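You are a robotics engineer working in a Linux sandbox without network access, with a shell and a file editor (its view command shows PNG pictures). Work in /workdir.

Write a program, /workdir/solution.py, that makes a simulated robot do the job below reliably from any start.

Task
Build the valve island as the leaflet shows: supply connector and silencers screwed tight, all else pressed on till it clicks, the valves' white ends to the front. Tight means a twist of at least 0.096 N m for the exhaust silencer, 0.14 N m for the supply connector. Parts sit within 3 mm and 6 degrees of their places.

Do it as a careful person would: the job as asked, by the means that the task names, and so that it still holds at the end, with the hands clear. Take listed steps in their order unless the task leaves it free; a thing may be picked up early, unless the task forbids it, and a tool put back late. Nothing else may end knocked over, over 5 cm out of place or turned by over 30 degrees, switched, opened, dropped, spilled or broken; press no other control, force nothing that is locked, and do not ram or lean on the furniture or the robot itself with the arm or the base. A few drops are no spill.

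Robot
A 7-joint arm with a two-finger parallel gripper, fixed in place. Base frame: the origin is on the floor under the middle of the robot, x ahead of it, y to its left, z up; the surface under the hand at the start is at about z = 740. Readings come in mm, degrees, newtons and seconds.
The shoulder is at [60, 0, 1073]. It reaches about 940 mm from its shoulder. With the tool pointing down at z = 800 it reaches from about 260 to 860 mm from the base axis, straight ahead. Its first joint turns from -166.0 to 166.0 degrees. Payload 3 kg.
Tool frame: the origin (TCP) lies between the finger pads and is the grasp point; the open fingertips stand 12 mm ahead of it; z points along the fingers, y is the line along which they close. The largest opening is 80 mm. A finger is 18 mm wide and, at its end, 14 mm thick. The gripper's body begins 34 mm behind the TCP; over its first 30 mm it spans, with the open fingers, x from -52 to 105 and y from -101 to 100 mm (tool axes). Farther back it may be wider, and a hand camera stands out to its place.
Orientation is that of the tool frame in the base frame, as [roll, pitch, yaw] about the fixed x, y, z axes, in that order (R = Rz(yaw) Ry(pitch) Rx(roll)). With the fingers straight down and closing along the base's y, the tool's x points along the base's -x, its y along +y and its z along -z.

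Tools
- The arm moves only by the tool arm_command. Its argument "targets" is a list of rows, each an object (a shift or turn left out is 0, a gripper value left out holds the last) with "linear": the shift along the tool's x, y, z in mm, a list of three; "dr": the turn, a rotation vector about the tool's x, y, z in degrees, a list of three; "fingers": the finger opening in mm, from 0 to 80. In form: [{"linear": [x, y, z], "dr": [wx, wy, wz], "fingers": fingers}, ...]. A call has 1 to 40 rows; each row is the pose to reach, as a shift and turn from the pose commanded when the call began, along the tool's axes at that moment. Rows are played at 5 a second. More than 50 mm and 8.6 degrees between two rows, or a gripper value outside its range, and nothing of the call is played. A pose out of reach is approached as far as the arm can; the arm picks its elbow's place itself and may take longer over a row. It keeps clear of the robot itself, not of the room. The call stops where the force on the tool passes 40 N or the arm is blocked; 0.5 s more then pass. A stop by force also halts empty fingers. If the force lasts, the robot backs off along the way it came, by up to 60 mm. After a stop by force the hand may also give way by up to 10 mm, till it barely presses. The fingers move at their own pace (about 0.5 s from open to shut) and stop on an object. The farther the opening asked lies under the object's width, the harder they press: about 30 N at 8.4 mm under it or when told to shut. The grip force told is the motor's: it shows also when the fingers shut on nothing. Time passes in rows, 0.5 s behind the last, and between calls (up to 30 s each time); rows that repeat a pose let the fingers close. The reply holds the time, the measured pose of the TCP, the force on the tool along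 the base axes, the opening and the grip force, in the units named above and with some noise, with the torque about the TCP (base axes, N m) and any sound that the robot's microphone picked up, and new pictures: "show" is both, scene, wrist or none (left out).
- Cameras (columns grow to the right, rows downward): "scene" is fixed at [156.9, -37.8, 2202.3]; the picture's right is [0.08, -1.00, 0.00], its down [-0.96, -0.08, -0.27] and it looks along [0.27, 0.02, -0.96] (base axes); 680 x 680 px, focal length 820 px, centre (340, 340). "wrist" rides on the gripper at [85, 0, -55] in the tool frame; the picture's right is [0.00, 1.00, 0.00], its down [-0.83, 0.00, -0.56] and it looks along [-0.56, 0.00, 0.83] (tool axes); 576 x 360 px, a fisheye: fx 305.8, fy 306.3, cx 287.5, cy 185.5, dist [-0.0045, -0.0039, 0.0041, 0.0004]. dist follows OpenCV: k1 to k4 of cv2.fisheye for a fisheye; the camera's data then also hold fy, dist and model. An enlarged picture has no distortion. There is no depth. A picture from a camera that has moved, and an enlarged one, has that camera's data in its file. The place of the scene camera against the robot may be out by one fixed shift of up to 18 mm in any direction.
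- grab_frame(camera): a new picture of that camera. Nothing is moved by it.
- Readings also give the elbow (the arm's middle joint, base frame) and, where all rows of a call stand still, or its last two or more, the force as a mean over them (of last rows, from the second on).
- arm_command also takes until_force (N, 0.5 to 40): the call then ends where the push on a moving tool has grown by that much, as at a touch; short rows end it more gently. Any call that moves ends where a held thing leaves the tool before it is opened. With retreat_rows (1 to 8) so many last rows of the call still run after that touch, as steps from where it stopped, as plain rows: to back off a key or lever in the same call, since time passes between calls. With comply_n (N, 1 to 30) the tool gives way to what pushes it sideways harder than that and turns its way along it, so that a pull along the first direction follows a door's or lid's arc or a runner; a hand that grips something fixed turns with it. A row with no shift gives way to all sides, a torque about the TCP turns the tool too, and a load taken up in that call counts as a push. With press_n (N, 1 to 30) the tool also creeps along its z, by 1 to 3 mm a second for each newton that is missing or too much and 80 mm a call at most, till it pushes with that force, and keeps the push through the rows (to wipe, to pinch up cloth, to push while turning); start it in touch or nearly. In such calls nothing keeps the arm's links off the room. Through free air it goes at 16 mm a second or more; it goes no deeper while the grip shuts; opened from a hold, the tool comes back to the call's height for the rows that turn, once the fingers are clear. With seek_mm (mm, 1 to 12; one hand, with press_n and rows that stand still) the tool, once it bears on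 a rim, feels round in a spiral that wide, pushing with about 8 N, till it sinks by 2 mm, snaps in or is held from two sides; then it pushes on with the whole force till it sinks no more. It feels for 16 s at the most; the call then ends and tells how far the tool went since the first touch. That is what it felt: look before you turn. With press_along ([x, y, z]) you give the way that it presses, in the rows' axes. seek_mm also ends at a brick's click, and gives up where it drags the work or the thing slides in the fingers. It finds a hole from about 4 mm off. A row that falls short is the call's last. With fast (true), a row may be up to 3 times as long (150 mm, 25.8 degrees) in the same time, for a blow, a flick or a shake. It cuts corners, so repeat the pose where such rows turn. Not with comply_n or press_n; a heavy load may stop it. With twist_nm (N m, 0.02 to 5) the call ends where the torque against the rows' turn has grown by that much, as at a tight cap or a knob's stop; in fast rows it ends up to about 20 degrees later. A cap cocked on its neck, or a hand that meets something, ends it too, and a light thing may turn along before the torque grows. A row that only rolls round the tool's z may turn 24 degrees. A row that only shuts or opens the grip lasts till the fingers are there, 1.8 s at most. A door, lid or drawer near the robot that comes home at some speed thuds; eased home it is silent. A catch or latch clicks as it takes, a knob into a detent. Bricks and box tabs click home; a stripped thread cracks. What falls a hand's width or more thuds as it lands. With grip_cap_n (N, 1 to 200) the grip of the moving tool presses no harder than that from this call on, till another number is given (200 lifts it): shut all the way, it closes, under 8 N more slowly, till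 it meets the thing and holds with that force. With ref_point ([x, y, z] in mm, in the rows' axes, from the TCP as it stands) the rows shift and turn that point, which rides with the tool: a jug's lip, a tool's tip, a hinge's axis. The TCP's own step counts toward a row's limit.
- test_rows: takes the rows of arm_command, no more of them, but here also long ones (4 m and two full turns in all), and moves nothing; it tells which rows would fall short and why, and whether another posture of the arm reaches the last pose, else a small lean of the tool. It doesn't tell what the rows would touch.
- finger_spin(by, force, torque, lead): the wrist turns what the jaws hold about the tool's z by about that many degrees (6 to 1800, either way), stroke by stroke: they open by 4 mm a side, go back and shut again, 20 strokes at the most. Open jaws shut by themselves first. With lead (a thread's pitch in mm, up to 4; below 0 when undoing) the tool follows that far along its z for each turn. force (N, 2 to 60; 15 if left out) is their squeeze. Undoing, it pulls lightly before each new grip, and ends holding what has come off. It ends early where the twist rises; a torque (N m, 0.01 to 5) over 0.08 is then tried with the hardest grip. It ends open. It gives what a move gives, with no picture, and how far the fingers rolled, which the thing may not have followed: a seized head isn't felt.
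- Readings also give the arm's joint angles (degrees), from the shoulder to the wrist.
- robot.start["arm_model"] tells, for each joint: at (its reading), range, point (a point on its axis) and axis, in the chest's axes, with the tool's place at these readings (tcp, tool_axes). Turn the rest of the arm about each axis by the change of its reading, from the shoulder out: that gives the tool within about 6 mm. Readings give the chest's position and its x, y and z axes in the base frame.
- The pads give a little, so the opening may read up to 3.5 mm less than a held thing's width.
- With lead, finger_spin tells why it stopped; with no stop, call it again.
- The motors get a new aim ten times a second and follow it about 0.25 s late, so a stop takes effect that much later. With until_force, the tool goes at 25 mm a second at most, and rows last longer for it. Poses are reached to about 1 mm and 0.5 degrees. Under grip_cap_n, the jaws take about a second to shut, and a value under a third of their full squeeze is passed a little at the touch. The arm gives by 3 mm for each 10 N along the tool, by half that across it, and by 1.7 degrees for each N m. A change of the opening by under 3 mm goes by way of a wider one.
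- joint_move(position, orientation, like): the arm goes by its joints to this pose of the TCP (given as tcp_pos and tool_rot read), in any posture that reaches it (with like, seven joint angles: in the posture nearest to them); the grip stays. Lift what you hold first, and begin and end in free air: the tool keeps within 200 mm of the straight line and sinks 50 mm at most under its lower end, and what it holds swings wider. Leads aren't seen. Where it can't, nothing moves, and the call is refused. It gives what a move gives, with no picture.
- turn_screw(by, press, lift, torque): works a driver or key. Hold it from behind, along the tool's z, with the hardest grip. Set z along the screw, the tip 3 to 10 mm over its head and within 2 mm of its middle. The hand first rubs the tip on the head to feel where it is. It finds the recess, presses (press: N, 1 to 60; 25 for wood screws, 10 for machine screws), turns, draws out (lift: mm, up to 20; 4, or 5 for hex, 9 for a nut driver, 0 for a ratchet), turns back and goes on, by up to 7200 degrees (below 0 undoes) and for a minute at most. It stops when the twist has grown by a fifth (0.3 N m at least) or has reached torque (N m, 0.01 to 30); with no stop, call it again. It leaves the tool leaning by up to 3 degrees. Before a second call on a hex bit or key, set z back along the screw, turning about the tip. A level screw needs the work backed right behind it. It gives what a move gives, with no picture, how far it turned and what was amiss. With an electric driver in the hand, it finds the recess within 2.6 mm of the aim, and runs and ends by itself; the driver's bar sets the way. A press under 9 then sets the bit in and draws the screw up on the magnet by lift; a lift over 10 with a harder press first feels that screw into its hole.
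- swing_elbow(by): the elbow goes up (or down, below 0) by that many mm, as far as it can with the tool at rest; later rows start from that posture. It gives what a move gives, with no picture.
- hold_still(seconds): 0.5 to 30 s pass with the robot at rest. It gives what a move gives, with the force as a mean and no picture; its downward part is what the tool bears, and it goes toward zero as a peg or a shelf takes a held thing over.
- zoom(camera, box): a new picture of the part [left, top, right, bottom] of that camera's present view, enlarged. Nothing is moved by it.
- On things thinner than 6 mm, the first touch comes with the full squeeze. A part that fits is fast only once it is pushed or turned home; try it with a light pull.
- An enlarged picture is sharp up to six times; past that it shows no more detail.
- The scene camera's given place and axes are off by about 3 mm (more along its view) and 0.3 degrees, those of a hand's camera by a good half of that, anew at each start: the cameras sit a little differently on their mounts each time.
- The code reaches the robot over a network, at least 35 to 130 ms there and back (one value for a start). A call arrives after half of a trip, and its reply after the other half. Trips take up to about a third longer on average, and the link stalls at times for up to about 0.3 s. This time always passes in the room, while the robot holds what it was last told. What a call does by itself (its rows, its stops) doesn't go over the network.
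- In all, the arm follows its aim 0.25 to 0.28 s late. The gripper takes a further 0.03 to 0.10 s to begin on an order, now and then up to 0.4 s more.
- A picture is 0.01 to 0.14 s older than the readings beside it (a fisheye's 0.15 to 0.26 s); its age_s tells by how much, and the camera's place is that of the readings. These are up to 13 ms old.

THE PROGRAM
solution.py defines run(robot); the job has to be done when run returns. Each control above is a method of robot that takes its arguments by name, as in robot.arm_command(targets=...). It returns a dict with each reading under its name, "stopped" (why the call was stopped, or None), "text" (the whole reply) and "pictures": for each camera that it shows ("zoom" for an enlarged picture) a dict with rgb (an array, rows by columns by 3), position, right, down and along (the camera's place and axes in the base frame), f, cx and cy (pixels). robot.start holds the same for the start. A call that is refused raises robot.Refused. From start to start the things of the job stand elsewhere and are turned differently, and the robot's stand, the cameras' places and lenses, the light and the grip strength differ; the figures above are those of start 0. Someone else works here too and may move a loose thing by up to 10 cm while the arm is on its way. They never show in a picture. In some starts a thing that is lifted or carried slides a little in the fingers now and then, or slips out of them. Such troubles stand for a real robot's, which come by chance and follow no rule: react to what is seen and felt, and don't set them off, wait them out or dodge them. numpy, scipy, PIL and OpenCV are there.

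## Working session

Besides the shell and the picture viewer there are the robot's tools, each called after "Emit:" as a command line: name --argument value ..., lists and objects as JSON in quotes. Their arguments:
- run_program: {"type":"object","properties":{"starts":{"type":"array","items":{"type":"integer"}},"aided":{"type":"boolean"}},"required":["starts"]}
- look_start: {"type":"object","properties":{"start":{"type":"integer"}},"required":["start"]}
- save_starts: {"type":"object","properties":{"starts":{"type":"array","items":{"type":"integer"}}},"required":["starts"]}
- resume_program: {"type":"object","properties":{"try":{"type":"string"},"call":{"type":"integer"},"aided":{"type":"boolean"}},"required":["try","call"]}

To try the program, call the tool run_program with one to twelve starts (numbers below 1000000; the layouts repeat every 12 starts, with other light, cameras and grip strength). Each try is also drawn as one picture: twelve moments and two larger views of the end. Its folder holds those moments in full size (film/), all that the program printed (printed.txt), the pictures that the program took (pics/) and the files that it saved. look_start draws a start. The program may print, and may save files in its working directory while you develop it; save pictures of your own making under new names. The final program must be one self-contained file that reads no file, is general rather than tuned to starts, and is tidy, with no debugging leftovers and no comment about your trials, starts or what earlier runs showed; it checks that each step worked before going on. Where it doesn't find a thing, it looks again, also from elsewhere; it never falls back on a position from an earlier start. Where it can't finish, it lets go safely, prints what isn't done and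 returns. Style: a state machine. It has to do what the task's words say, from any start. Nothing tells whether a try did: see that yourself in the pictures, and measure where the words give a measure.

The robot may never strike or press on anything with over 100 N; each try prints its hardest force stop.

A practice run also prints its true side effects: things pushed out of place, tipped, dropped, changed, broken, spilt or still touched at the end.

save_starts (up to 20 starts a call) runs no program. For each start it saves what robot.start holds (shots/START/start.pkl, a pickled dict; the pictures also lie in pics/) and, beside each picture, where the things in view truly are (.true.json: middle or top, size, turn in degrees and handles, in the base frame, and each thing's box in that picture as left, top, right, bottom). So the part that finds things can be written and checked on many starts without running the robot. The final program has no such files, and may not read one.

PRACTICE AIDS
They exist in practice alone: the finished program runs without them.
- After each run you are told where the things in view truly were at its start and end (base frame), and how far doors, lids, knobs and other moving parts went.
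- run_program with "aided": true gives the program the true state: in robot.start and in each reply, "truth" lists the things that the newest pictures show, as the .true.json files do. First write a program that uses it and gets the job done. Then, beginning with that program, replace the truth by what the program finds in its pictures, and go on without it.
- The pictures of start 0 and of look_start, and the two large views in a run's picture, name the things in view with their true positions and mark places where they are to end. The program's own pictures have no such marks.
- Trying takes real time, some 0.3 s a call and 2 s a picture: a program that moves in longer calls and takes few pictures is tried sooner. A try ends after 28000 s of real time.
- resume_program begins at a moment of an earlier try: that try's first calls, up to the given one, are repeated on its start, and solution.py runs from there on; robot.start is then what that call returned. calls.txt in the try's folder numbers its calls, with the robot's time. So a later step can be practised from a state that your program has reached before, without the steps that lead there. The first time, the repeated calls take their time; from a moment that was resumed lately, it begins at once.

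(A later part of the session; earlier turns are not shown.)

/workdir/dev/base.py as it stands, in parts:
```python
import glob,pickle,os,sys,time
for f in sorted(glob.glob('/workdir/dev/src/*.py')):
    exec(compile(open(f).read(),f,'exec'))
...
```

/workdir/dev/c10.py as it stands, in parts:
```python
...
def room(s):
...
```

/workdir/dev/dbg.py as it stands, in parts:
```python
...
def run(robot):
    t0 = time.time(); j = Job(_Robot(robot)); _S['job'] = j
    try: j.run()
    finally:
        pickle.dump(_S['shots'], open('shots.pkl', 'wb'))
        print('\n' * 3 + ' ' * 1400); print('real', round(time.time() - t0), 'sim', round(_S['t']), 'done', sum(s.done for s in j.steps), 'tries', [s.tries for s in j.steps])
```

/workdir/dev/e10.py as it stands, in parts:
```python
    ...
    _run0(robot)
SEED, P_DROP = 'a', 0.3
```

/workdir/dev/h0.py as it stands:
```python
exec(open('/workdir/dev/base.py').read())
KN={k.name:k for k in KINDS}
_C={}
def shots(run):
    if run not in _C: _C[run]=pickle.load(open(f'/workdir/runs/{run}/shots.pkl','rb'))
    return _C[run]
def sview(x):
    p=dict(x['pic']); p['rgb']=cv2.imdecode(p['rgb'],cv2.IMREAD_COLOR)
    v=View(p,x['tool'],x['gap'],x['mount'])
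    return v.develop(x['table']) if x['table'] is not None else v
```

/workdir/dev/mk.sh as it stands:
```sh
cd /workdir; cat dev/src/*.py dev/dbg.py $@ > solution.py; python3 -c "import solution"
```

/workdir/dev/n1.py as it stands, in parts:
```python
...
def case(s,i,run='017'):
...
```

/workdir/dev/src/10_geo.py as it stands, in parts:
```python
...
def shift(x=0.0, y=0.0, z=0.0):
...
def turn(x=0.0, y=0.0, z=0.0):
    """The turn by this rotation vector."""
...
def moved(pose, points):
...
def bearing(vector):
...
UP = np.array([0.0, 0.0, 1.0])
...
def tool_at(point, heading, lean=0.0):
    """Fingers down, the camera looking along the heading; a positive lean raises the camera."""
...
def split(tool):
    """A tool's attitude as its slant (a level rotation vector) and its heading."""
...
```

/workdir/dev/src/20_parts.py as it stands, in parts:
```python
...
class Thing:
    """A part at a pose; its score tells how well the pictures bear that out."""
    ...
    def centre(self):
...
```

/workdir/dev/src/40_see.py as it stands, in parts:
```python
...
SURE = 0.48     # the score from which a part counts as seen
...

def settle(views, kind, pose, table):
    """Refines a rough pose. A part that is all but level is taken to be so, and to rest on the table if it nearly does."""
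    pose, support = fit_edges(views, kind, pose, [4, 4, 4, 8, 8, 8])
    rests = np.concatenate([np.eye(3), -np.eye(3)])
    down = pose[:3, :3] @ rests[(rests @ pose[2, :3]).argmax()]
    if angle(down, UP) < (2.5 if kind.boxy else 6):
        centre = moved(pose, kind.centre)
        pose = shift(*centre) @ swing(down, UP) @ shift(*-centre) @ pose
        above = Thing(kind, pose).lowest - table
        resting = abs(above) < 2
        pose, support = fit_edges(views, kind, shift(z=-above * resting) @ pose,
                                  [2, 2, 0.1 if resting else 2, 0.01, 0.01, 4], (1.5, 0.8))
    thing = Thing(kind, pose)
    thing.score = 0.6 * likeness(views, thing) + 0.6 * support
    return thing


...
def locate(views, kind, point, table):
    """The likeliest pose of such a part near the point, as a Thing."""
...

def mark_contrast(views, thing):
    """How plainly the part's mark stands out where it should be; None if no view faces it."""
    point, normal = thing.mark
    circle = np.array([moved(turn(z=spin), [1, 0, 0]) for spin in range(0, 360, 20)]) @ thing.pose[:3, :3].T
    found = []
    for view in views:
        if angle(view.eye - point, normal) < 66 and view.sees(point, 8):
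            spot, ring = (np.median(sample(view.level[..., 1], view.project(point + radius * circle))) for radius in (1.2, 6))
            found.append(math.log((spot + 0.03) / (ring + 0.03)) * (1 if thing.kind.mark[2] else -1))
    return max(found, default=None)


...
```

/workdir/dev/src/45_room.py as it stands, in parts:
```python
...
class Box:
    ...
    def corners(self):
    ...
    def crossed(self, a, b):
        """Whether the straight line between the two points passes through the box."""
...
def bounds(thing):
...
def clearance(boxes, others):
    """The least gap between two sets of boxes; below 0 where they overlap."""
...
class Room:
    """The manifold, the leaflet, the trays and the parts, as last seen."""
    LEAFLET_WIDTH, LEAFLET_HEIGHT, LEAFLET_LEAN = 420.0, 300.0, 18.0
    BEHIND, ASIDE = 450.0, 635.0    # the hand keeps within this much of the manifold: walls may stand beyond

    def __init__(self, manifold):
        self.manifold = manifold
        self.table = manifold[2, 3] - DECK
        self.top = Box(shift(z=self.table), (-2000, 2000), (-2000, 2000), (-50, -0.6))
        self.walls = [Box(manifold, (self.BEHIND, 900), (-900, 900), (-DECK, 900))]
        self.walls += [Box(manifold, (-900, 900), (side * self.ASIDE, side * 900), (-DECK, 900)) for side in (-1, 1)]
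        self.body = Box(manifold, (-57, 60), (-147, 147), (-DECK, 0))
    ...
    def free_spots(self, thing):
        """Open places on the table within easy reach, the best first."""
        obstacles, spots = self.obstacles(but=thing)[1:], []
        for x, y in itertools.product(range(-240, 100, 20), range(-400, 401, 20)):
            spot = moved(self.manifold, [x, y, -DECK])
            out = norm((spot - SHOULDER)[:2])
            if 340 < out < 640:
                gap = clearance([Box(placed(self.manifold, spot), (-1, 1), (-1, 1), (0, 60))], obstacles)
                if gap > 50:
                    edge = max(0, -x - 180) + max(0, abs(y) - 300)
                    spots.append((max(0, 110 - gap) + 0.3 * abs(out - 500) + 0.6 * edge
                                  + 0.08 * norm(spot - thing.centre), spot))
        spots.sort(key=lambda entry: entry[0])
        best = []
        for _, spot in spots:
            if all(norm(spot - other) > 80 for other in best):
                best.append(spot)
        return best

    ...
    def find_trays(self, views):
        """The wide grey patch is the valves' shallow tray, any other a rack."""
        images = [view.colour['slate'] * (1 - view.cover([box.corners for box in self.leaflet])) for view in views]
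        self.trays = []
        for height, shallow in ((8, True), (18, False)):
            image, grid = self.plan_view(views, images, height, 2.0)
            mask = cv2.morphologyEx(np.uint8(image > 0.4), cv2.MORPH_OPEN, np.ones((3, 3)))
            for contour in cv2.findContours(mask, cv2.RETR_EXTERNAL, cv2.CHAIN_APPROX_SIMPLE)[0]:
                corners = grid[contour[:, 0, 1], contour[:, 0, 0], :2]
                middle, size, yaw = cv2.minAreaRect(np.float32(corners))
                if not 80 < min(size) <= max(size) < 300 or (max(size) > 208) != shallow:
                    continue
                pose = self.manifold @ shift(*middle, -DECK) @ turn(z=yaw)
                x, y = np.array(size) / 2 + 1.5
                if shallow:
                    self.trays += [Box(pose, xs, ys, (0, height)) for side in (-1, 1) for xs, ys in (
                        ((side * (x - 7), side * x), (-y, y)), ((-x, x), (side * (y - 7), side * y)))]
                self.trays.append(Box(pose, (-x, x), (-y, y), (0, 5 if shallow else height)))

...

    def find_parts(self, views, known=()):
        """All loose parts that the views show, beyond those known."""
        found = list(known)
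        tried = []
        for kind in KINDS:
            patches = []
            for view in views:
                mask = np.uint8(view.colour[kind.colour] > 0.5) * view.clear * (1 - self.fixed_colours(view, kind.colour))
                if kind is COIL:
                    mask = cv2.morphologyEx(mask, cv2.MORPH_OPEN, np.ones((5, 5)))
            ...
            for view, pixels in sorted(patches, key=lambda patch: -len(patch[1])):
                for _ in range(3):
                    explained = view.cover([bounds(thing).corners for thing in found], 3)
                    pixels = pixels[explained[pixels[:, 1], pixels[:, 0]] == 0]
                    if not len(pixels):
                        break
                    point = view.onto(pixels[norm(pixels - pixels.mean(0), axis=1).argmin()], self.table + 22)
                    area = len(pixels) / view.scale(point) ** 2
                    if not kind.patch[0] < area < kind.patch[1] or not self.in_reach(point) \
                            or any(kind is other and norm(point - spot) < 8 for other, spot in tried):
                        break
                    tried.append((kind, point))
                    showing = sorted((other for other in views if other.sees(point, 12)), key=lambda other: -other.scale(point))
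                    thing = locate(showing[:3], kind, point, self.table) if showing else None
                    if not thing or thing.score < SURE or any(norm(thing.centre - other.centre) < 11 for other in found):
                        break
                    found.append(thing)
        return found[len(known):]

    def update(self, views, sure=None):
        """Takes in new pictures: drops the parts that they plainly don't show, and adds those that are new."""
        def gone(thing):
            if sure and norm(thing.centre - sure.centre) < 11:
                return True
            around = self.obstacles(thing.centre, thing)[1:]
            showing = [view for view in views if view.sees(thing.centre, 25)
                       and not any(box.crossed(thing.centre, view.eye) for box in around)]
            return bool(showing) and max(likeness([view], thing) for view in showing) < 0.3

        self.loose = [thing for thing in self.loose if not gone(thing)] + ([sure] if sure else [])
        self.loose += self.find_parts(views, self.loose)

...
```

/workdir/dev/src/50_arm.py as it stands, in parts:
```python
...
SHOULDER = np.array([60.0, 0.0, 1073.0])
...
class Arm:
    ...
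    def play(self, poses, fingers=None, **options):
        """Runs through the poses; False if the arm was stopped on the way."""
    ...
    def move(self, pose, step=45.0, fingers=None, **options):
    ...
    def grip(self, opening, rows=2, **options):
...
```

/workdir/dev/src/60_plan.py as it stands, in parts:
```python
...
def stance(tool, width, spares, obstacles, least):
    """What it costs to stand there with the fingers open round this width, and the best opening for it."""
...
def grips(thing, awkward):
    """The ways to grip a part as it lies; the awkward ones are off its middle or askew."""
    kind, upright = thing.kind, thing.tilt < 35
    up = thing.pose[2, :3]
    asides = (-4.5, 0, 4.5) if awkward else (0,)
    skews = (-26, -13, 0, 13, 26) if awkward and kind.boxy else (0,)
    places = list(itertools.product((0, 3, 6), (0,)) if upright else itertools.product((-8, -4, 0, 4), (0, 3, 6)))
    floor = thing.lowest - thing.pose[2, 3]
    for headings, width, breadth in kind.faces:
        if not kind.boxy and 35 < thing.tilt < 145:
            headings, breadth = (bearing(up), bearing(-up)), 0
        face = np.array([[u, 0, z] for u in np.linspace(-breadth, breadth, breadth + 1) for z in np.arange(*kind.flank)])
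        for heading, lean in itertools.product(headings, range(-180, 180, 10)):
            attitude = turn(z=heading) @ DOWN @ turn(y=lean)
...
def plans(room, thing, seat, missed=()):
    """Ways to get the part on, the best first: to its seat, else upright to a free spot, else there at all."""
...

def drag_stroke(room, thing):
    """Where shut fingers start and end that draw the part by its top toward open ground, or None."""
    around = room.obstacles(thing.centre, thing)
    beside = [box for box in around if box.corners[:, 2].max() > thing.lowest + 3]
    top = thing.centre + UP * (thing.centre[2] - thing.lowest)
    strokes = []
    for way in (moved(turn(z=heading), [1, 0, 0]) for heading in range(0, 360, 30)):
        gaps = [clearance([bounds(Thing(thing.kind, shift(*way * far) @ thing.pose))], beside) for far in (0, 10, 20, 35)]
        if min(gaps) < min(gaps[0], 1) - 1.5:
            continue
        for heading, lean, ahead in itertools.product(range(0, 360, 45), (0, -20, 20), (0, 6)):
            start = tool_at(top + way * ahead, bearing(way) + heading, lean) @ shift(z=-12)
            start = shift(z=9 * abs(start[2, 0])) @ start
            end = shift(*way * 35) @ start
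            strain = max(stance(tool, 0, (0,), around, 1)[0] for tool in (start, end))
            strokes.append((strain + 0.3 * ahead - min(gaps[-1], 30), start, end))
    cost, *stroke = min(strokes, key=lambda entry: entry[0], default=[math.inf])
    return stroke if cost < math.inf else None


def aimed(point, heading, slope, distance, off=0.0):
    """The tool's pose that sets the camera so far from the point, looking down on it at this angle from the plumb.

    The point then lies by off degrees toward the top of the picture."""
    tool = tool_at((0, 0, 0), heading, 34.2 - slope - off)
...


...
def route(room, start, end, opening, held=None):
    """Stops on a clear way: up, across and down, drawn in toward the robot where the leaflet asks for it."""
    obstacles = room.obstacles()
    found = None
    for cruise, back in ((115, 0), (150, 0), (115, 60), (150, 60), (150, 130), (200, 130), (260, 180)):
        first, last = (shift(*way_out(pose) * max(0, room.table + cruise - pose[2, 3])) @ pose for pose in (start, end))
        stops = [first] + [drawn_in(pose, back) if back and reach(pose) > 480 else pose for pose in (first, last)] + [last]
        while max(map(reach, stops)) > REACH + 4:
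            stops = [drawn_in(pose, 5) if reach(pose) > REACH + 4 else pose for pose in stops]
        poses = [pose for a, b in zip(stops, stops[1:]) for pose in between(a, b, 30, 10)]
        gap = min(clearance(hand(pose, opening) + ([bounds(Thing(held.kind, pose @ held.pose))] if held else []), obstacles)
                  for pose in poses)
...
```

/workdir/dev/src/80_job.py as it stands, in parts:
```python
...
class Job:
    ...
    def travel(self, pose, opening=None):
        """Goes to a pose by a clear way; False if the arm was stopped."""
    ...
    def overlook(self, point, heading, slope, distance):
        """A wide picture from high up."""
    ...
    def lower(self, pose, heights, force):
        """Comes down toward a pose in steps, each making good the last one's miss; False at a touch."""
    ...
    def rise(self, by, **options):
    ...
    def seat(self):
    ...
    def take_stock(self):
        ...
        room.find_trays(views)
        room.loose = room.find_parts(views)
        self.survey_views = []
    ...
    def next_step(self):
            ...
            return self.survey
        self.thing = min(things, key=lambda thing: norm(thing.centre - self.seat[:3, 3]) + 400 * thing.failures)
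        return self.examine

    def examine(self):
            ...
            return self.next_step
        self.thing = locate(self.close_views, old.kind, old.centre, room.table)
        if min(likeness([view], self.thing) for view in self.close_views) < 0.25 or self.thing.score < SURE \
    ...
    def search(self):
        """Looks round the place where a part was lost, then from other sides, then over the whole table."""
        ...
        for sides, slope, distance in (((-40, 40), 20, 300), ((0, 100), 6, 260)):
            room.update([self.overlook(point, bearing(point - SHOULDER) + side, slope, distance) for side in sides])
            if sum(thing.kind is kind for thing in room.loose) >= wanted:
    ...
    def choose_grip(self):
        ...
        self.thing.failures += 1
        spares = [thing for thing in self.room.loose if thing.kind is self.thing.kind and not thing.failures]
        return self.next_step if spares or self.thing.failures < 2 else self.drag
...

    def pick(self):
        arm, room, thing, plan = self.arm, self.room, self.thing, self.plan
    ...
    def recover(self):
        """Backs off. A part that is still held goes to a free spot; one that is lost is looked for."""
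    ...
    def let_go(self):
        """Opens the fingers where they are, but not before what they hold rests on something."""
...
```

View /workdir/v/t.png

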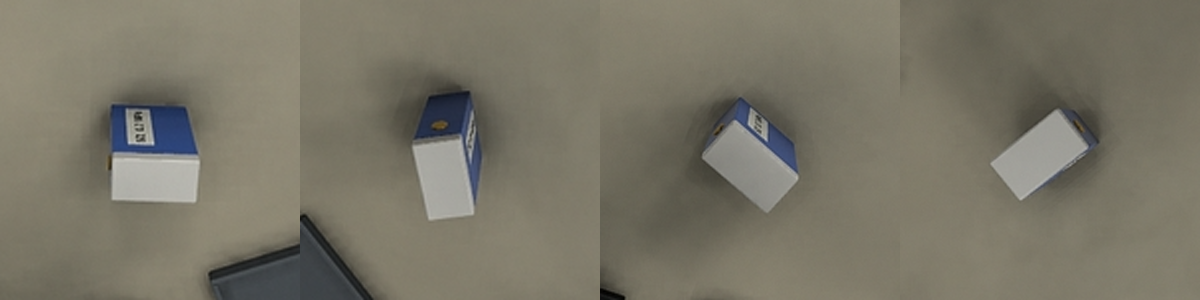

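```bash
cd /workdir; cat > dev/ed.py <<'EOF'
def sub(path, old, new, count=1):
    s=open(path).read(); assert s.count(old)>=1, (path, old[:60]); open(path,'w').write(s.replace(old,new,count))
def between_(path,a,b,new):
    s=open(path).read(); i=s.index(a); j=s.index(b,i); open(path,'w').write(s[:i]+new+s[j:])
G,K,C,MN,S,R,A,P,J=['/workdir/dev/src/'+n+'.py' for n in '10_geo 20_parts 30_cam 35_man 40_see 45_room 50_arm 60_plan 80_job'.split()]
D='/workdir/dev/dbg.py'
EOF
python3 - <<'EOF'
exec(open('/workdir/dev/ed.py').read())
sub(R,"edge = max(0, -x - 180) + max(0, abs(y) - 300)","edge = max(0, -x - 150) + max(0, abs(y) - 300)")
sub(R,'''    def find_parts(self, views, known=()):
        """All loose parts that the views show, beyond those known."""''','''    def on_manifold(self, thing):
        return self.body.crossed(thing.centre, thing.centre - 200 * UP)

    def credible(self, thing, others):
        """Whether the part was seen well enough, in a place that nothing else fills."""
        return (thing.score >= SURE and not self.body.crossed(thing.centre, thing.centre + UP)
                and all(norm(thing.centre - other.centre) > 11 for other in others))

    def find_parts(self, views, known=(), lost=None):
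        """All loose parts that the views show, beyond those known. A smaller patch will do for a kind that is lost."""''')
sub(R,"if not kind.patch[0] < area < kind.patch[1] or","if not kind.patch[0] * (0.35 if kind is lost else 1) < area < kind.patch[1] or")
sub(R,"if not thing or thing.score < SURE or any(norm(thing.centre - other.centre) < 11 for other in found):","if not thing or not self.credible(thing, found + self.fitted):")
sub(R,"def update(self, views, sure=None):","def update(self, views, sure=None, lost=None):")
sub(R,"self.find_parts(views, self.loose)","self.find_parts(views, self.loose, lost)")
sub(J,"room.loose = room.find_parts(views)","room.update(views, lost=self.step and self.step.kind)")
sub(J,"room.update([self.overlook(point, bearing(point - SHOULDER) + side, slope, distance) for side in sides])",
"""views = [self.overlook(point, bearing(point - SHOULDER) + side, slope, distance) for side in sides]
            room.update(views, lost=kind)""")
sub(J,''' < 0.25 or self.thing.score < SURE \\
                or any(norm(self.thing.centre - other.centre) < 11 for other in room.fitted):''',''' < 0.25 \\
                or not room.credible(self.thing, room.fitted):''')
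sub(J,"        self.thing = min(things, key=lambda thing: norm(thing.centre - self.seat[:3, 3]) + 400 * thing.failures)",
"""        self.thing = min(things, key=lambda thing: norm(thing.centre - self.seat[:3, 3])
                         + (-1000 if room.on_manifold(thing) else 400 * thing.failures))""")
between_(J,"        spares = [","    def pick(self)",'''        return self.drag if self.thing.failures > 1 else self.next_step

    def drag(self):
        """Draws a part that cannot be gripped where it lies out into the open."""
        arm, stroke = self.arm, drag_stroke(self.room, self.thing)
        if stroke and self.travel(shift(z=35) @ stroke[0], 0):
            start, way = stroke
            if self.lower(start, (16, 6), 3):
                arm.move(shift(z=-6) @ start, 1.2, until_force=3)
            if arm.stopped:
                touch = arm.pose
                arm.play([shift(*way * share - 2 * UP) @ touch for share in np.linspace(0, 1, 15)], until_force=16)
                self.thing.pose = shift(*(arm.pose - touch)[:2, 3] * (1 if self.thing.kind.boxy else 0.7)) @ self.thing.pose
            self.rise(35)
        return self.next_step

''')
sub(P,"if awkward and kind.boxy else (0,)","if awkward and (kind.boxy or 35 < thing.tilt < 145) else (0,)")
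sub(P,"    places = list(itertools.product((0, 3, 6), (0,)) if upright else itertools.product((-8, -4, 0, 4), (0, 3, 6)))",
"""    offs = (-20, -14, -8, -4, 0, 4) if awkward else (-8, -4, 0, 4)
    places = list(itertools.product((0, 3, 6), (0,)) if upright else itertools.product(offs, (0, 3, 6)))""")
between_(P,"def drag_stroke","def aimed",'''def drag_stroke(room, thing):
    """How shut fingers can draw the part by its top toward open ground: their first pose and their way, or None."""
    around = room.obstacles(thing.centre, thing)
    beside = [box for box in around if box.corners[:, 2].max() > thing.lowest + 3]
    top = thing.centre + UP * (thing.centre[2] - thing.lowest)
    ways = []
    for heading in range(0, 360, 15):
        way = moved(turn(z=heading), [45, 0, 0])
        gaps = [clearance([bounds(Thing(thing.kind, shift(*way * far) @ thing.pose))], beside) for far in (0, 0.3, 0.6, 1, 2)]
        if min(gaps[:4]) > min(gaps[0], 1) - 3:
            ways.append((min(gaps[3], 25) + 0.5 * min(gaps[4], 25), heading, way))
    best = math.inf, None
    for gain, heading, way in sorted(ways, key=lambda entry: -entry[0])[:8]:
        for side, lean, x, y in itertools.product(range(0, 360, 45), (0, -20, 20), (0, 6), (-6, 0, 6)):
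            start = tool_at(top + moved(turn(z=heading), [x, y, 0]), heading + side, lean) @ shift(z=-12)
            start = shift(z=9 * abs(start[2, 0])) @ start
            cost = 0.3 * (x + abs(y)) - gain
            cost += max(stance(shift(*way * far - 2 * UP) @ start, 0, (0,), around, 1)[0] for far in (0, 0.5, 1))
            if cost < best[0]:
                best = cost, (start, way)
    return best[1]


''')
sub(P,'''    """Stops on a clear way: up, across and down, drawn in toward the robot where the leaflet asks for it."""
    obstacles = room.obstacles()
    found = None
    for cruise, back in ((115, 0), (150, 0), (115, 60), (150, 60), (150, 130), (200, 130), (260, 180)):
''','''    """Stops on a clear way: up, across and down, drawn in toward the robot where the leaflet asks for it.

    A part is carried no higher than it needs to be."""
    obstacles, found = room.obstacles(), None
    ways = [(115, 0), (150, 0), (115, 60), (150, 60), (150, 130), (200, 130), (260, 180)]
    if held:
        hang = max(15, *(pose[2, 3] - Thing(held.kind, pose @ held.pose).lowest for pose in (start, end)))
        ways = [(hang + 28, 0)] * int(norm((end - start)[:2, 3]) < 120) + [(hang + 62, 0)] + ways
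    for cruise, back in ways:
''')
EOF
cat > /tmp/t.py <<'EOF'
exec(open('/workdir/dev/n1.py').read().split("if __name__=='__main__':\n    for s,i")[0])
for s,i in [(53,318),(54,37),(50,186),(49,122),(52,52)]:
    R,M,th=case(s,i); t=time.time(); p=next(plans(R,th,M@shift(0,34,0)),None); t1=time.time()-t; t=time.time(); d=drag_stroke(R,th)
    print(s,p and (round(p.cost),p.grip.width,round(p.grip.skew)),round(t1,1),d and ((inv(M)@d[0])[:3,3].round(),(M[:3,:3].T@d[1]).round()),round(time.time()-t,1))
EOF
python3 /tmp/t.py
```

```text
53 None 1.3 (array([ -13., -183.,   -4.]), array([-43.,  12.,   0.])) 1.2
54 None 3.7 (array([  20., -173.,    3.]), array([45.,  0.,  0.])) 0.9
50 (24, 14, 10) 2.1 (array([  71., -157.,   -4.]), array([ 22., -39.,   0.])) 1.7
49 None 6.7 (array([ 90., 303.,   8.]), array([45., -0.,  0.])) 1.5
52 (13, 48, 0) 0.4 (array([-24.,  52.,  39.]), array([-43.,  12.,   0.])) 1.7
```

```bash
cd /workdir; python3 dev/n1.py "[(49,122)]"
```

```text
solenoid coil [ 90. 303. -17.] axis [-0.59  0.8   0.07] x [-0.11 -0.   -0.99]
  norm 6190
     (-0.0, 644, 96, 51, 7) tray4 hand 0
     (-0.0, 644, 97, 51, 7) tray4 hand 0
     (-0.0, 644, -83, 51, 7) tray4 hand 2
  end 84
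     (-3.6, 633, 8, 43, 4) tray4 hand 0
     (-3.6, 628, 8, 42, 4) tray4 hand 0
     (-3.6, 624, 8, 41, 4) tray4 hand 0
  tray [[-19.0, 228.0], [-25.0, 459.0], [-12.0, 228.0], [-18.0, 460.0]] 8.0
  tray [[-19.0, 228.0], [-19.0, 235.0], [134.0, 232.0], [134.0, 239.0]] 8.0
  tray [[127.0, 232.0], [121.0, 463.0], [134.0, 232.0], [128.0, 464.0]] 8.0
  tray [[-25.0, 452.0], [-25.0, 459.0], [128.0, 457.0], [128.0, 464.0]] 8.0
  tray [[-19.0, 228.0], [-25.0, 459.0], [134.0, 232.0], [128.0, 464.0]] 5.0
```

```bash
cd /workdir; python3 - <<'EOF'
exec(open('/workdir/dev/ed.py').read())
sub(R,'''    def on_manifold(self, thing):''','''    def ground(self, point):
        """The height of the table at this place, or of the shallow tray's floor."""
        inside = any(box.half[2] < 3 and (abs(moved(inv(box.pose), point))[:2] < box.half[:2] - 15).all() for box in self.trays)
        return self.table + self.TRAY_FLOOR * inside

    def on_manifold(self, thing):''')
sub(R,"(0, 5 if shallow else height)","(0, self.TRAY_FLOOR if shallow else height)")
sub(R,"    BEHIND, ASIDE =","    TRAY_FLOOR = 5.0\n    BEHIND, ASIDE =")
sub(R,"locate(showing[:3], kind, point, self.table)","locate(showing[:3], kind, point, self.ground(point))")
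sub(J,"old.centre, room.table)","old.centre, room.ground(old.centre))")
s=open(S).read(); a=s.index('def settle'); b=s.index('def mark_contrast')
t=s[a:b].replace('rest on the table','rest on the ground').replace('table','ground').replace('ground - 5','ground - 4')
open(S,'w').write(s[:a]+t+s[b:])
sub(P,'''    offs = (-20, -14, -8, -4, 0, 4) if awkward else (-8, -4, 0, 4)
    places = list(itertools.product((0, 3, 6), (0,)) if upright else itertools.product(offs, (0, 3, 6)))''',
'''    offs, lifts = ((-20, -14, -8, -4, 0, 4), (0, 4, 8)) if awkward else ((-8, -4, 0, 4), (0, 3, 6))
    places = list(itertools.product((0, 3, 6), (0,)) if upright else itertools.product(offs, lifts))''')
sub(P,"            ways.append((min(gaps[3], 25) + 0.5 * min(gaps[4], 25), heading, way))",
"""            too_far = max(0, norm((top + way - SHOULDER)[:2]) - 680)
            ways.append((min(gaps[3], 25) + 0.5 * min(gaps[4], 25) - 0.3 * too_far, heading, way))""")
EOF
cat > /tmp/t.py <<'EOF'
exec(open('/workdir/dev/n1.py').read().split("if __name__=='__main__':\n    for s,i")[0])
for s,i in [(49,110),(49,119),(49,125),(53,201),(53,239),(51,58),(52,44)]:
    S=shots(f'017_start{s}'); R,M,th=case(s,i); V=[sview(S[i]),sview(S[i+1])]
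    t=locate(V,th.kind,th.centre,R.ground(th.centre)); tr=min([t for t in S[i]['truth'] if t['name']==th.kind.name],key=lambda q:norm(q['centre']-th.centre))
    print(s,S[i]['tag'],S[i+1]['tag'],th.kind.name,R.ground(th.centre)-R.table,round(t.score,2),(t.centre-tr['centre']).round(1),round(t.tilt),tr['tilt'],t.pose[2,:3].round(2))
EOF
python3 /tmp/t.py
```

```text
49 examine examine solenoid coil 5.0 0.67 [-0.8  0.2  0.5] 88 90 [-0.02  1.    0.04]
49 examine examine solenoid coil 5.0 0.69 [-0.1 -1.   0.4] 94 90 [ 0.06  1.   -0.06]
49 examine examine solenoid coil 5.0 0.66 [-0.3  0.8  0. ] 90 90 [-0.  1. -0.]
53 examine examine solenoid coil 5.0 0.69 [-0.3 -0.1  0.6] 89 90 [-0.05  1.    0.02]
53 examine examine solenoid coil 5.0 0.7 [-0.2 -0.6  0. ] 90 90 [0. 1. 0.]
51 examine examine single valve 5.0 0.9 [-0.4 -1.   2.8] 3 0 [-0.04 -0.03  1.  ]
52 examine examine single valve 5.0 0.83 [ 0.4 -1.   2.1] 4 4 [-0.06 -0.04  1.  ]
```

```bash
cd /workdir; sed -i "s/' ' \* 1400/' ' * 2900/" dev/dbg.py; sed -i "s/SEED, P_DROP = 'a', 0.3/SEED, P_DROP = 'b', 0.25/" dev/e10.py; cat > dev/sum.sh <<'EOF'
python3 dev/st.py $1 "${2:-FAULT|INSP|noplan|DROP|recov|let_go|search|unscr|NOT|SLID}" | sed -E 's/ r[0-9.]+ \[/ [/g; s/\.0//g; s/\[RELAY w([0-9]+)[^l]*l([0-9]+)\]/R\1l\2/g; s/\[w([0-9]+)[^l]*l([0-9]+)\]/S\1l\2/g; s/recover[0-9]+ let_go[0-9]+/lost/g; s/search[0-9]+/srch/g; s/DROP[0-9]+ lost srch/D/g' | tr '\n' '|' | sed "s/|$1/\n$1/g; s/|  */|/g"
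EOF
sh dev/mk.sh dev/e10.py
```

```text
(no output)
```

Emit:
run_program --starts '[72,73,74,75,76,77,78,79,80,81,82,83]' --aided true

```text
start 72: the program ran to its end; ended at 1740 s after 967 calls; force stops 0; side effects: none; picture: runs/018_start72/film.png
truly, at the start (base frame, mm): double valve middle [569.0, 340.0, 764.0], turned -90.0 degrees; single valve middle [569.0, 382.0, 761.0], turned 90.0 degrees; blanking cover middle [635.0, 501.0, 749.0], turned -101.0 degrees; single valve middle [569.0, 256.0, 761.0], turned -90.0 degrees; double valve middle [569.0, 298.0, 764.0], turned 90.0 degrees; solenoid coil middle [790.0, 355.0, 757.0], turned -60.0 degrees; hose fitting middle [735.0, -387.0, 755.0], turned 63.0 degrees; solenoid coil middle [514.0, 96.0, 757.0], turned 28.0 degrees; hose fitting middle [706.0, -323.0, 755.0], turned -131.0 degrees; solenoid coil middle [477.0, 160.0, 757.0], turned -6.0 degrees; hose fitting middle [736.0, -262.0, 755.0], turned -33.0 degrees; solenoid coil middle [484.0, -84.0, 757.0], turned -1.0 degrees; hose fitting middle [686.0, -31.0, 755.0], turned 142.0 degrees; exhaust silencer middle [555.0, -221.0, 771.0], turned -70.0 degrees; exhaust silencer middle [576.0, -277.0, 771.0], turned -70.0 degrees; supply connector middle [611.0, -485.0, 760.0], turned -3.0 degrees
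truly, at the end (base frame, mm): double valve middle [586.0, -78.0, 789.0], turned -90.0 degrees; single valve middle [586.0, -44.0, 786.0], turned -90.0 degrees; blanking cover middle [586.0, -10.0, 779.0], turned -90.0 degrees; single valve middle [586.0, 24.0, 786.0], turned -90.0 degrees; double valve middle [586.0, 58.0, 789.0], turned -89.0 degrees; solenoid coil middle [626.0, -78.0, 787.0], turned -90.0 degrees; hose fitting middle [545.0, -78.0, 776.0], turned 78.0 degrees; solenoid coil middle [626.0, 58.0, 787.0], turned -90.0 degrees; hose fitting middle [545.0, -44.0, 776.0], turned 110.0 degrees; solenoid coil middle [626.0, -44.0, 787.0], turned -90.0 degrees; hose fitting middle [545.0, 24.0, 776.0], turned 164.0 degrees; solenoid coil middle [626.0, 24.0, 787.0], turned -90.0 degrees; hose fitting middle [545.0, 58.0, 776.0], turned 124.0 degrees; exhaust silencer middle [616.0, -132.0, 784.0], turned -54.0 degrees; exhaust silencer middle [558.0, -132.0, 784.0], turned -54.0 degrees; supply connector middle [586.0, 112.0, 780.0], turned 64.0 degrees
                                                                                                                                                                                                                                                                                                                                                                                                                                                                                                                                                                                                                                                                                                                                                                                                                                                                                                                                                                                                                                                                                                                                                                                                                                                                                                                                                                 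                                                                                                                                                                                                                                                                                                                                                                                                                                                                                                                                                                                                                                                                                                                                                                                                                                                                                                                                                                                                                                                                                                                                                
real 2657 sim 1739 done 16 tries [1, 1, 1, 4, 2, 4, 2, 3, 4, 2, 3, 2, 5, 4, 9, 2]

start 73: the program ran to its end; ended at 2216 s after 1084 calls; force stops 0; side effects: none; picture: runs/018_start73/film.png
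truly, at the start (base frame, mm): double valve middle [608.0, 427.0, 764.0], turned -89.0 degrees; single valve middle [589.0, 484.0, 763.0], turned 148.0 degrees; blanking cover middle [457.0, 296.0, 749.0], turned 47.0 degrees; single valve middle [621.0, 310.0, 761.0], turned -98.0 degrees; double valve middle [609.0, 385.0, 764.0], turned 91.0 degrees; solenoid coil middle [715.0, 169.0, 757.0], turned 63.0 degrees; hose fitting middle [501.0, -111.0, 755.0], turned 112.0 degrees; solenoid coil middle [347.0, 58.0, 757.0], turned -118.0 degrees; hose fitting middle [498.0, 46.0, 755.0], turned -146.0 degrees; solenoid coil middle [327.0, 291.0, 757.0], turned 36.0 degrees; hose fitting middle [512.0, -176.0, 755.0], turned 109.0 degrees; solenoid coil middle [705.0, 83.0, 757.0], turned -127.0 degrees; hose fitting middle [602.0, -397.0, 755.0], turned -48.0 degrees; exhaust silencer middle [598.0, -120.0, 767.0], turned 142.0 degrees; exhaust silencer middle [613.0, -248.0, 771.0], turned -90.0 degrees; supply connector middle [613.0, -308.0, 768.0], turned -90.0 degrees
truly, at the end (base frame, mm): double valve middle [586.0, -28.0, 789.0], turned -90.0 degrees; single valve middle [586.0, 6.0, 786.0], turned -90.0 degrees; blanking cover middle [586.0, 40.0, 779.0], turned -90.0 degrees; single valve middle [586.0, 74.0, 786.0], turned -90.0 degrees; double valve middle [586.0, 108.0, 789.0], turned -90.0 degrees; solenoid coil middle [626.0, -28.0, 787.0], turned 90.0 degrees; hose fitting middle [545.0, 74.0, 776.0], turned 113.0 degrees; solenoid coil middle [626.0, 74.0, 787.0], turned -90.0 degrees; hose fitting middle [545.0, 108.0, 776.0], turned -162.0 degrees; solenoid coil middle [626.0, 6.0, 787.0], turned -90.0 degrees; hose fitting middle [545.0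, 6.0, 776.0], turned -177.0 degrees; solenoid coil middle [626.0, 108.0, 787.0], turned 90.0 degrees; hose fitting middle [545.0, -28.0, 776.0], turned -34.0 degrees; exhaust silencer middle [558.0, -82.0, 784.0], turned -118.0 degrees; exhaust silencer middle [616.0, -82.0, 784.0], turned -85.0 degrees; supply connector middle [586.0, 162.0, 780.0], turned -57.0 degrees
                                                                                                                                                                                                                                                                                                                                                                                                                                                                                                                                                                                                                                                                                                                                                                                                                                                                                                                                                                                                                                                                                                                                                                                                                                                                                                                                                                                                                                                                                                                                                                                                                                                                                                                                                                                                                                                                                                                                                                                                                                                                                                         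                                                                                                                                                                                                                                                                                                                                                                                                       
real 3103 sim 2216 done 16 tries [1, 3, 5, 3, 5, 2, 3, 2, 2, 4, 2, 15, 1, 1, 9, 1]

start 74: the program ran to its end; ended at 1307 s after 671 calls; force stops 0; side effects: none; picture: runs/018_start74/film.png
truly, at the start (base frame, mm): double valve middle [226.0, 767.0, 764.0], turned 168.0 degrees; single valve middle [60.0, 772.0, 756.0], turned -81.0 degrees; blanking cover middle [387.0, 633.0, 749.0], turned -35.0 degrees; single valve middle [301.0, 680.0, 761.0], turned -47.0 degrees; double valve middle [273.0, 711.0, 764.0], turned 133.0 degrees; solenoid coil middle [149.0, 704.0, 757.0], turned 133.0 degrees; hose fitting middle [572.0, 211.0, 755.0], turned 99.0 degrees; solenoid coil middle [217.0, 608.0, 757.0], turned -55.0 degrees; hose fitting middle [785.0, 339.0, 755.0], turned -100.0 degrees; solenoid coil middle [510.0, 578.0, 757.0], turned -28.0 degrees; hose fitting middle [668.0, 435.0, 755.0], turned -164.0 degrees; solenoid coil middle [414.0, 364.0, 757.0], turned 142.0 degrees; hose fitting middle [849.0, 257.0, 755.0], turned 56.0 degrees; exhaust silencer middle [672.0, 336.0, 771.0], turned -45.0 degrees; exhaust silencer middle [715.0, 294.0, 771.0], turned -45.0 degrees; supply connector middle [757.0, 251.0, 768.0], turned -45.0 degrees
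truly, at the end (base frame, mm): double valve middle [540.0, 430.0, 789.0], turned -45.0 degrees; single valve middle [516.0, 454.0, 786.0], turned -46.0 degrees; blanking cover middle [492.0, 478.0, 779.0], turned -45.0 degrees; single valve middle [468.0, 502.0, 786.0], turned -45.0 degrees; double valve middle [444.0, 526.0, 789.0], turned -45.0 degrees; solenoid coil middle [568.0, 458.0, 787.0], turned 136.0 degrees; hose fitting middle [439.0, 473.0, 776.0], turned 99.0 degrees; solenoid coil middle [544.0, 482.0, 787.0], turned -45.0 degrees; hose fitting middle [487.0, 425.0, 776.0], turned -88.0 degrees; solenoid coil middle [472.0, 555.0, 787.0], turned -45.0 degrees; hose fitting middle [415.0, 497.0, 776.0], turned -165.0 degrees; solenoid coil middle [496.0, 531.0, 787.0], turned 135.0 degrees; hose fitting middle [511.0, 401.0, 776.0], turned 83.0 degrees; exhaust silencer middle [599.0, 413.0, 784.0], turned -38.0 degrees; exhaust silencer middle [558.0, 372.0, 784.0], turned -37.0 degrees; supply connector middle [406.0, 564.0, 780.0], turned 51.0 degrees
                                                                                                                                                                                                                                                                                                                                                                                                                                                                                                                                                                                                                                                                                                                                                                                                                                                                                                                                                                                                                                                                                                                                                                                                                                                                                                                                                             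                                                                                                                                                                                                                                                                                                                                                                                                                                                                                                                                                                                                                                                                                                                                                                                                                                                                                                                                                                                                                                                                                                                                                    
real 2062 sim 1307 done 16 tries [3, 1, 1, 5, 3, 2, 2, 2, 2, 3, 2, 3, 1, 1, 1, 1]

start 75: the program ran to its end; ended at 1906 s after 1065 calls; force stops 0; side effects: none; picture: runs/018_start75/film.png
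truly, at the start (base frame, mm): double valve middle [249.0, 706.0, 764.0], turned -45.0 degrees; single valve middle [208.0, 746.0, 761.0], turned 135.0 degrees; blanking cover middle [289.0, 483.0, 749.0], turned 145.0 degrees; single valve middle [308.0, 647.0, 761.0], turned -45.0 degrees; double valve middle [279.0, 677.0, 764.0], turned 135.0 degrees; solenoid coil middle [604.0, 608.0, 757.0], turned 34.0 degrees; hose fitting middle [639.0, 182.0, 755.0], turned 75.0 degrees; solenoid coil middle [532.0, 651.0, 757.0], turned -174.0 degrees; hose fitting middle [770.0, 333.0, 755.0], turned -156.0 degrees; solenoid coil middle [355.0, 334.0, 757.0], turned -61.0 degrees; hose fitting middle [434.0, 373.0, 755.0], turned 31.0 degrees; solenoid coil middle [464.0, 627.0, 757.0], turned 24.0 degrees; hose fitting middle [775.0, 58.0, 755.0], turned -59.0 degrees; exhaust silencer middle [708.0, 301.0, 771.0], turned -45.0 degrees; exhaust silencer middle [750.0, 258.0, 771.0], turned -45.0 degrees; supply connector middle [793.0, 216.0, 768.0], turned -45.0 degrees
truly, at the end (base frame, mm): double valve middle [576.0, 395.0, 789.0], turned -45.0 degrees; single valve middle [552.0, 419.0, 786.0], turned -45.0 degrees; blanking cover middle [528.0, 443.0, 779.0], turned -45.0 degrees; single valve middle [503.0, 467.0, 786.0], turned -44.0 degrees; double valve middle [479.0, 491.0, 789.0], turned -45.0 degrees; solenoid coil middle [580.0, 447.0, 787.0], turned 135.0 degrees; hose fitting middle [474.0, 438.0, 776.0], turned 87.0 degrees; solenoid coil middle [532.0, 495.0, 787.0], turned 134.0 degrees; hose fitting middle [523.0, 390.0, 776.0], turned -153.0 degrees; solenoid coil middle [604.0, 423.0, 787.0], turned 135.0 degrees; hose fitting middle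 [450.0, 462.0, 776.0], turned 8.0 degrees; solenoid coil middle [508.0, 519.0, 787.0], turned -45.0 degrees; hose fitting middle [547.0, 366.0, 776.0], turned -42.0 degrees; exhaust silencer middle [635.0, 378.0, 784.0], turned -168.0 degrees; exhaust silencer middle [594.0, 337.0, 784.0], turned 19.0 degrees; supply connector middle [441.0, 529.0, 780.0], turned -10.0 degrees
                                                                                                                                                                                                                                                                                                                                                                                                                                                                                                                                                                                                                                                                                                                                                                                                                                                                                                                                                                                                                                                                                                                                                                                                                                                                                                                                                                                                                                                                                                                                                                                                                                                                                                                                                                                                                                                                                                                                                                                                                                                                                                   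                                                                                                                                                                                                                                                                                                                                                                                                             
real 2905 sim 1906 done 16 tries [2, 1, 4, 2, 3, 4, 2, 3, 2, 4, 4, 17, 4, 1, 1, 1]

start 76: the program ran to its end; ended at 1214 s after 610 calls; force stops 0; side effects: none; picture: runs/018_start76/film.png
truly, at the start (base frame, mm): double valve middle [569.0, 340.0, 764.0], turned -90.0 degrees; single valve middle [569.0, 382.0, 761.0], turned 90.0 degrees; blanking cover middle [498.0, 209.0, 749.0], turned 27.0 degrees; single valve middle [562.0, 208.0, 763.0], turned -16.0 degrees; double valve middle [562.0, 274.0, 764.0], turned 73.0 degrees; solenoid coil middle [377.0, 33.0, 757.0], turned -55.0 degrees; hose fitting middle [675.0, -232.0, 755.0], turned -179.0 degrees; solenoid coil middle [432.0, 307.0, 757.0], turned 60.0 degrees; hose fitting middle [675.0, -98.0, 755.0], turned -179.0 degrees; solenoid coil middle [756.0, 159.0, 757.0], turned 131.0 degrees; hose fitting middle [453.0, 14.0, 755.0], turned -56.0 degrees; solenoid coil middle [695.0, 358.0, 757.0], turned -105.0 degrees; hose fitting middle [386.0, -174.0, 755.0], turned -88.0 degrees; exhaust silencer middle [613.0, -238.0, 771.0], turned -90.0 degrees; exhaust silencer middle [613.0, -298.0, 771.0], turned -90.0 degrees; supply connector middle [735.0, -399.0, 760.0], turned -43.0 degrees
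truly, at the end (base frame, mm): double valve middle [586.0, -78.0, 789.0], turned -90.0 degrees; single valve middle [586.0, -44.0, 786.0], turned -90.0 degrees; blanking cover middle [586.0, -10.0, 779.0], turned -90.0 degrees; single valve middle [586.0, 24.0, 786.0], turned -90.0 degrees; double valve middle [586.0, 58.0, 789.0], turned -90.0 degrees; solenoid coil middle [626.0, 24.0, 787.0], turned -90.0 degrees; hose fitting middle [545.0, -78.0, 776.0], turned -178.0 degrees; solenoid coil middle [626.0, -44.0, 787.0], turned 90.0 degrees; hose fitting middle [545.0, 24.0, 776.0], turned 179.0 degrees; solenoid coil middle [626.0, 58.0, 787.0], turned 90.0 degrees; hose fitting middle [545.0, 58.0, 776.0], turned -83.0 degrees; solenoid coil middle [626.0, -78.0, 787.0], turned -90.0 degrees; hose fitting middle [545.0, -44.0, 776.0], turned -76.0 degrees; exhaust silencer middle [616.0, -132.0, 784.0], turned 125.0 degrees; exhaust silencer middle [558.0, -132.0, 784.0], turned -71.0 degrees; supply connector middle [586.0, 112.0, 780.0], turned -56.0 degrees
                                                                                                                                                                                                                                                                                                                                                                                                                                                                                                                                                                                                                                                                                                                                                                                                                                                                                                                                                                                                                                                                                                                                                                                                                                                                                                                                                                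                                                                                                                                                                                                                                                                                                                                                                                                                                                                                                                                                                                                                                                                                                                                                                                                                                                                                                                                                                                                                                                                                                                                                 
real 1975 sim 1214 done 16 tries [1, 1, 1, 2, 4, 2, 2, 2, 3, 4, 2, 2, 2, 1, 1, 1]

start 77: the program ran to its end; ended at 1330 s after 640 calls; force stops 0; side effects: none; picture: runs/018_start77/film.png
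truly, at the start (base frame, mm): double valve middle [569.0, 290.0, 764.0], turned -90.0 degrees; single valve middle [571.0, 391.0, 756.0], turned 77.0 degrees; blanking cover middle [750.0, 244.0, 749.0], turned -137.0 degrees; single valve middle [569.0, 206.0, 761.0], turned -90.0 degrees; double valve middle [586.0, 251.0, 764.0], turned -108.0 degrees; solenoid coil middle [465.0, 256.0, 757.0], turned -120.0 degrees; hose fitting middle [526.0, -500.0, 755.0], turned 176.0 degrees; solenoid coil middle [482.0, -11.0, 757.0], turned 3.0 degrees; hose fitting middle [456.0, -85.0, 755.0], turned 166.0 degrees; solenoid coil middle [697.0, 88.0, 757.0], turned -90.0 degrees; hose fitting middle [771.0, -305.0, 755.0], turned -150.0 degrees; solenoid coil middle [599.0, 157.0, 762.0], turned -89.0 degrees; hose fitting middle [704.0, -384.0, 755.0], turned 33.0 degrees; exhaust silencer middle [617.0, -297.0, 771.0], turned -94.0 degrees; exhaust silencer middle [612.0, -357.0, 771.0], turned -94.0 degrees; supply connector middle [608.0, -416.0, 768.0], turned -94.0 degrees
truly, at the end (base frame, mm): double valve middle [586.0, -128.0, 789.0], turned -91.0 degrees; single valve middle [586.0, -94.0, 786.0], turned -90.0 degrees; blanking cover middle [586.0, -60.0, 779.0], turned -90.0 degrees; single valve middle [586.0, -26.0, 786.0], turned -89.0 degrees; double valve middle [586.0, 8.0, 789.0], turned -90.0 degrees; solenoid coil middle [626.0, -128.0, 787.0], turned -90.0 degrees; hose fitting middle [545.0, -128.0, 776.0], turned -154.0 degrees; solenoid coil middle [626.0, -26.0, 787.0], turned -90.0 degrees; hose fitting middle [545.0, 8.0, 776.0], turned 151.0 degrees; solenoid coil middle [626.0, 8.0, 787.0], turned -90.0 degrees; hose fitting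 middle [545.0, -26.0, 776.0], turned -149.0 degrees; solenoid coil middle [626.0, -94.0, 787.0], turned -90.0 degrees; hose fitting middle [545.0, -94.0, 776.0], turned 47.0 degrees; exhaust silencer middle [616.0, -182.0, 784.0], turned 126.0 degrees; exhaust silencer middle [558.0, -182.0, 784.0], turned -70.0 degrees; supply connector middle [586.0, 62.0, 780.0], turned 2.0 degrees
                                                                                                                                                                                                                                                                                                                                                                                                                                                                                                                                                                                                                                                                                                                                                                                                                                                                                                                                                                                                                                                                                                                                                                                                                                                                                                                                                                                                                                                                                                                                                                                                                                                                                                                                                                                                                                                                                                                                                                                                                                                                                           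                                                                                                                                                                                                                                                                                                                                                                                                                      
real 2107 sim 1330 done 16 tries [1, 2, 1, 7, 2, 2, 2, 2, 2, 2, 2, 2, 1, 1, 1, 1]

start 78: the program ran to its end; ended at 1533 s after 768 calls; force stops 0; side effects: none; picture: runs/018_start78/film.png
truly, at the start (base frame, mm): double valve middle [197.0, 678.0, 764.0], turned -45.0 degrees; single valve middle [117.0, 783.0, 756.0], turned 26.0 degrees; blanking cover middle [104.0, 516.0, 749.0], turned -146.0 degrees; single valve middle [257.0, 619.0, 761.0], turned -45.0 degrees; double valve middle [227.0, 648.0, 764.0], turned 135.0 degrees; solenoid coil middle [323.0, 441.0, 757.0], turned 149.0 degrees; hose fitting middle [664.0, 454.0, 755.0], turned 17.0 degrees; solenoid coil middle [543.0, 557.0, 757.0], turned -69.0 degrees; hose fitting middle [372.0, 380.0, 755.0], turned 149.0 degrees; solenoid coil middle [255.0, 489.0, 757.0], turned 45.0 degrees; hose fitting middle [531.0, 51.0, 755.0], turned -66.0 degrees; solenoid coil middle [502.0, 615.0, 757.0], turned 86.0 degrees; hose fitting middle [506.0, 298.0, 755.0], turned -174.0 degrees; exhaust silencer middle [641.0, 317.0, 771.0], turned -42.0 degrees; exhaust silencer middle [686.0, 277.0, 771.0], turned -42.0 degrees; supply connector middle [791.0, 108.0, 760.0], turned 33.0 degrees
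truly, at the end (base frame, mm): double valve middle [505.0, 395.0, 789.0], turned -45.0 degrees; single valve middle [481.0, 419.0, 786.0], turned -45.0 degrees; blanking cover middle [457.0, 443.0, 779.0], turned -45.0 degrees; single valve middle [433.0, 467.0, 786.0], turned -45.0 degrees; double valve middle [409.0, 491.0, 789.0], turned -45.0 degrees; solenoid coil middle [509.0, 447.0, 787.0], turned 135.0 degrees; hose fitting middle [452.0, 390.0, 776.0], turned 0.0 degrees; solenoid coil middle [437.0, 519.0, 787.0], turned -45.0 degrees; hose fitting middle [380.0, 462.0, 776.0], turned 120.0 degrees; solenoid coil middle [533.0, 423.0, 787.0], turned -45.0 degrees; hose fitting middle [476.0, 366.0, 776.0], turned -52.0 degrees; solenoid coil middle [461.0, 495.0, 787.0], turned 135.0 degrees; hose fitting middle [404.0, 438.0, 776.0], turned 173.0 degrees; exhaust silencer middle [564.0, 378.0, 784.0], turned -39.0 degrees; exhaust silencer middle [523.0, 337.0, 784.0], turned -40.0 degrees; supply connector middle [371.0, 529.0, 780.0], turned 110.0 degrees
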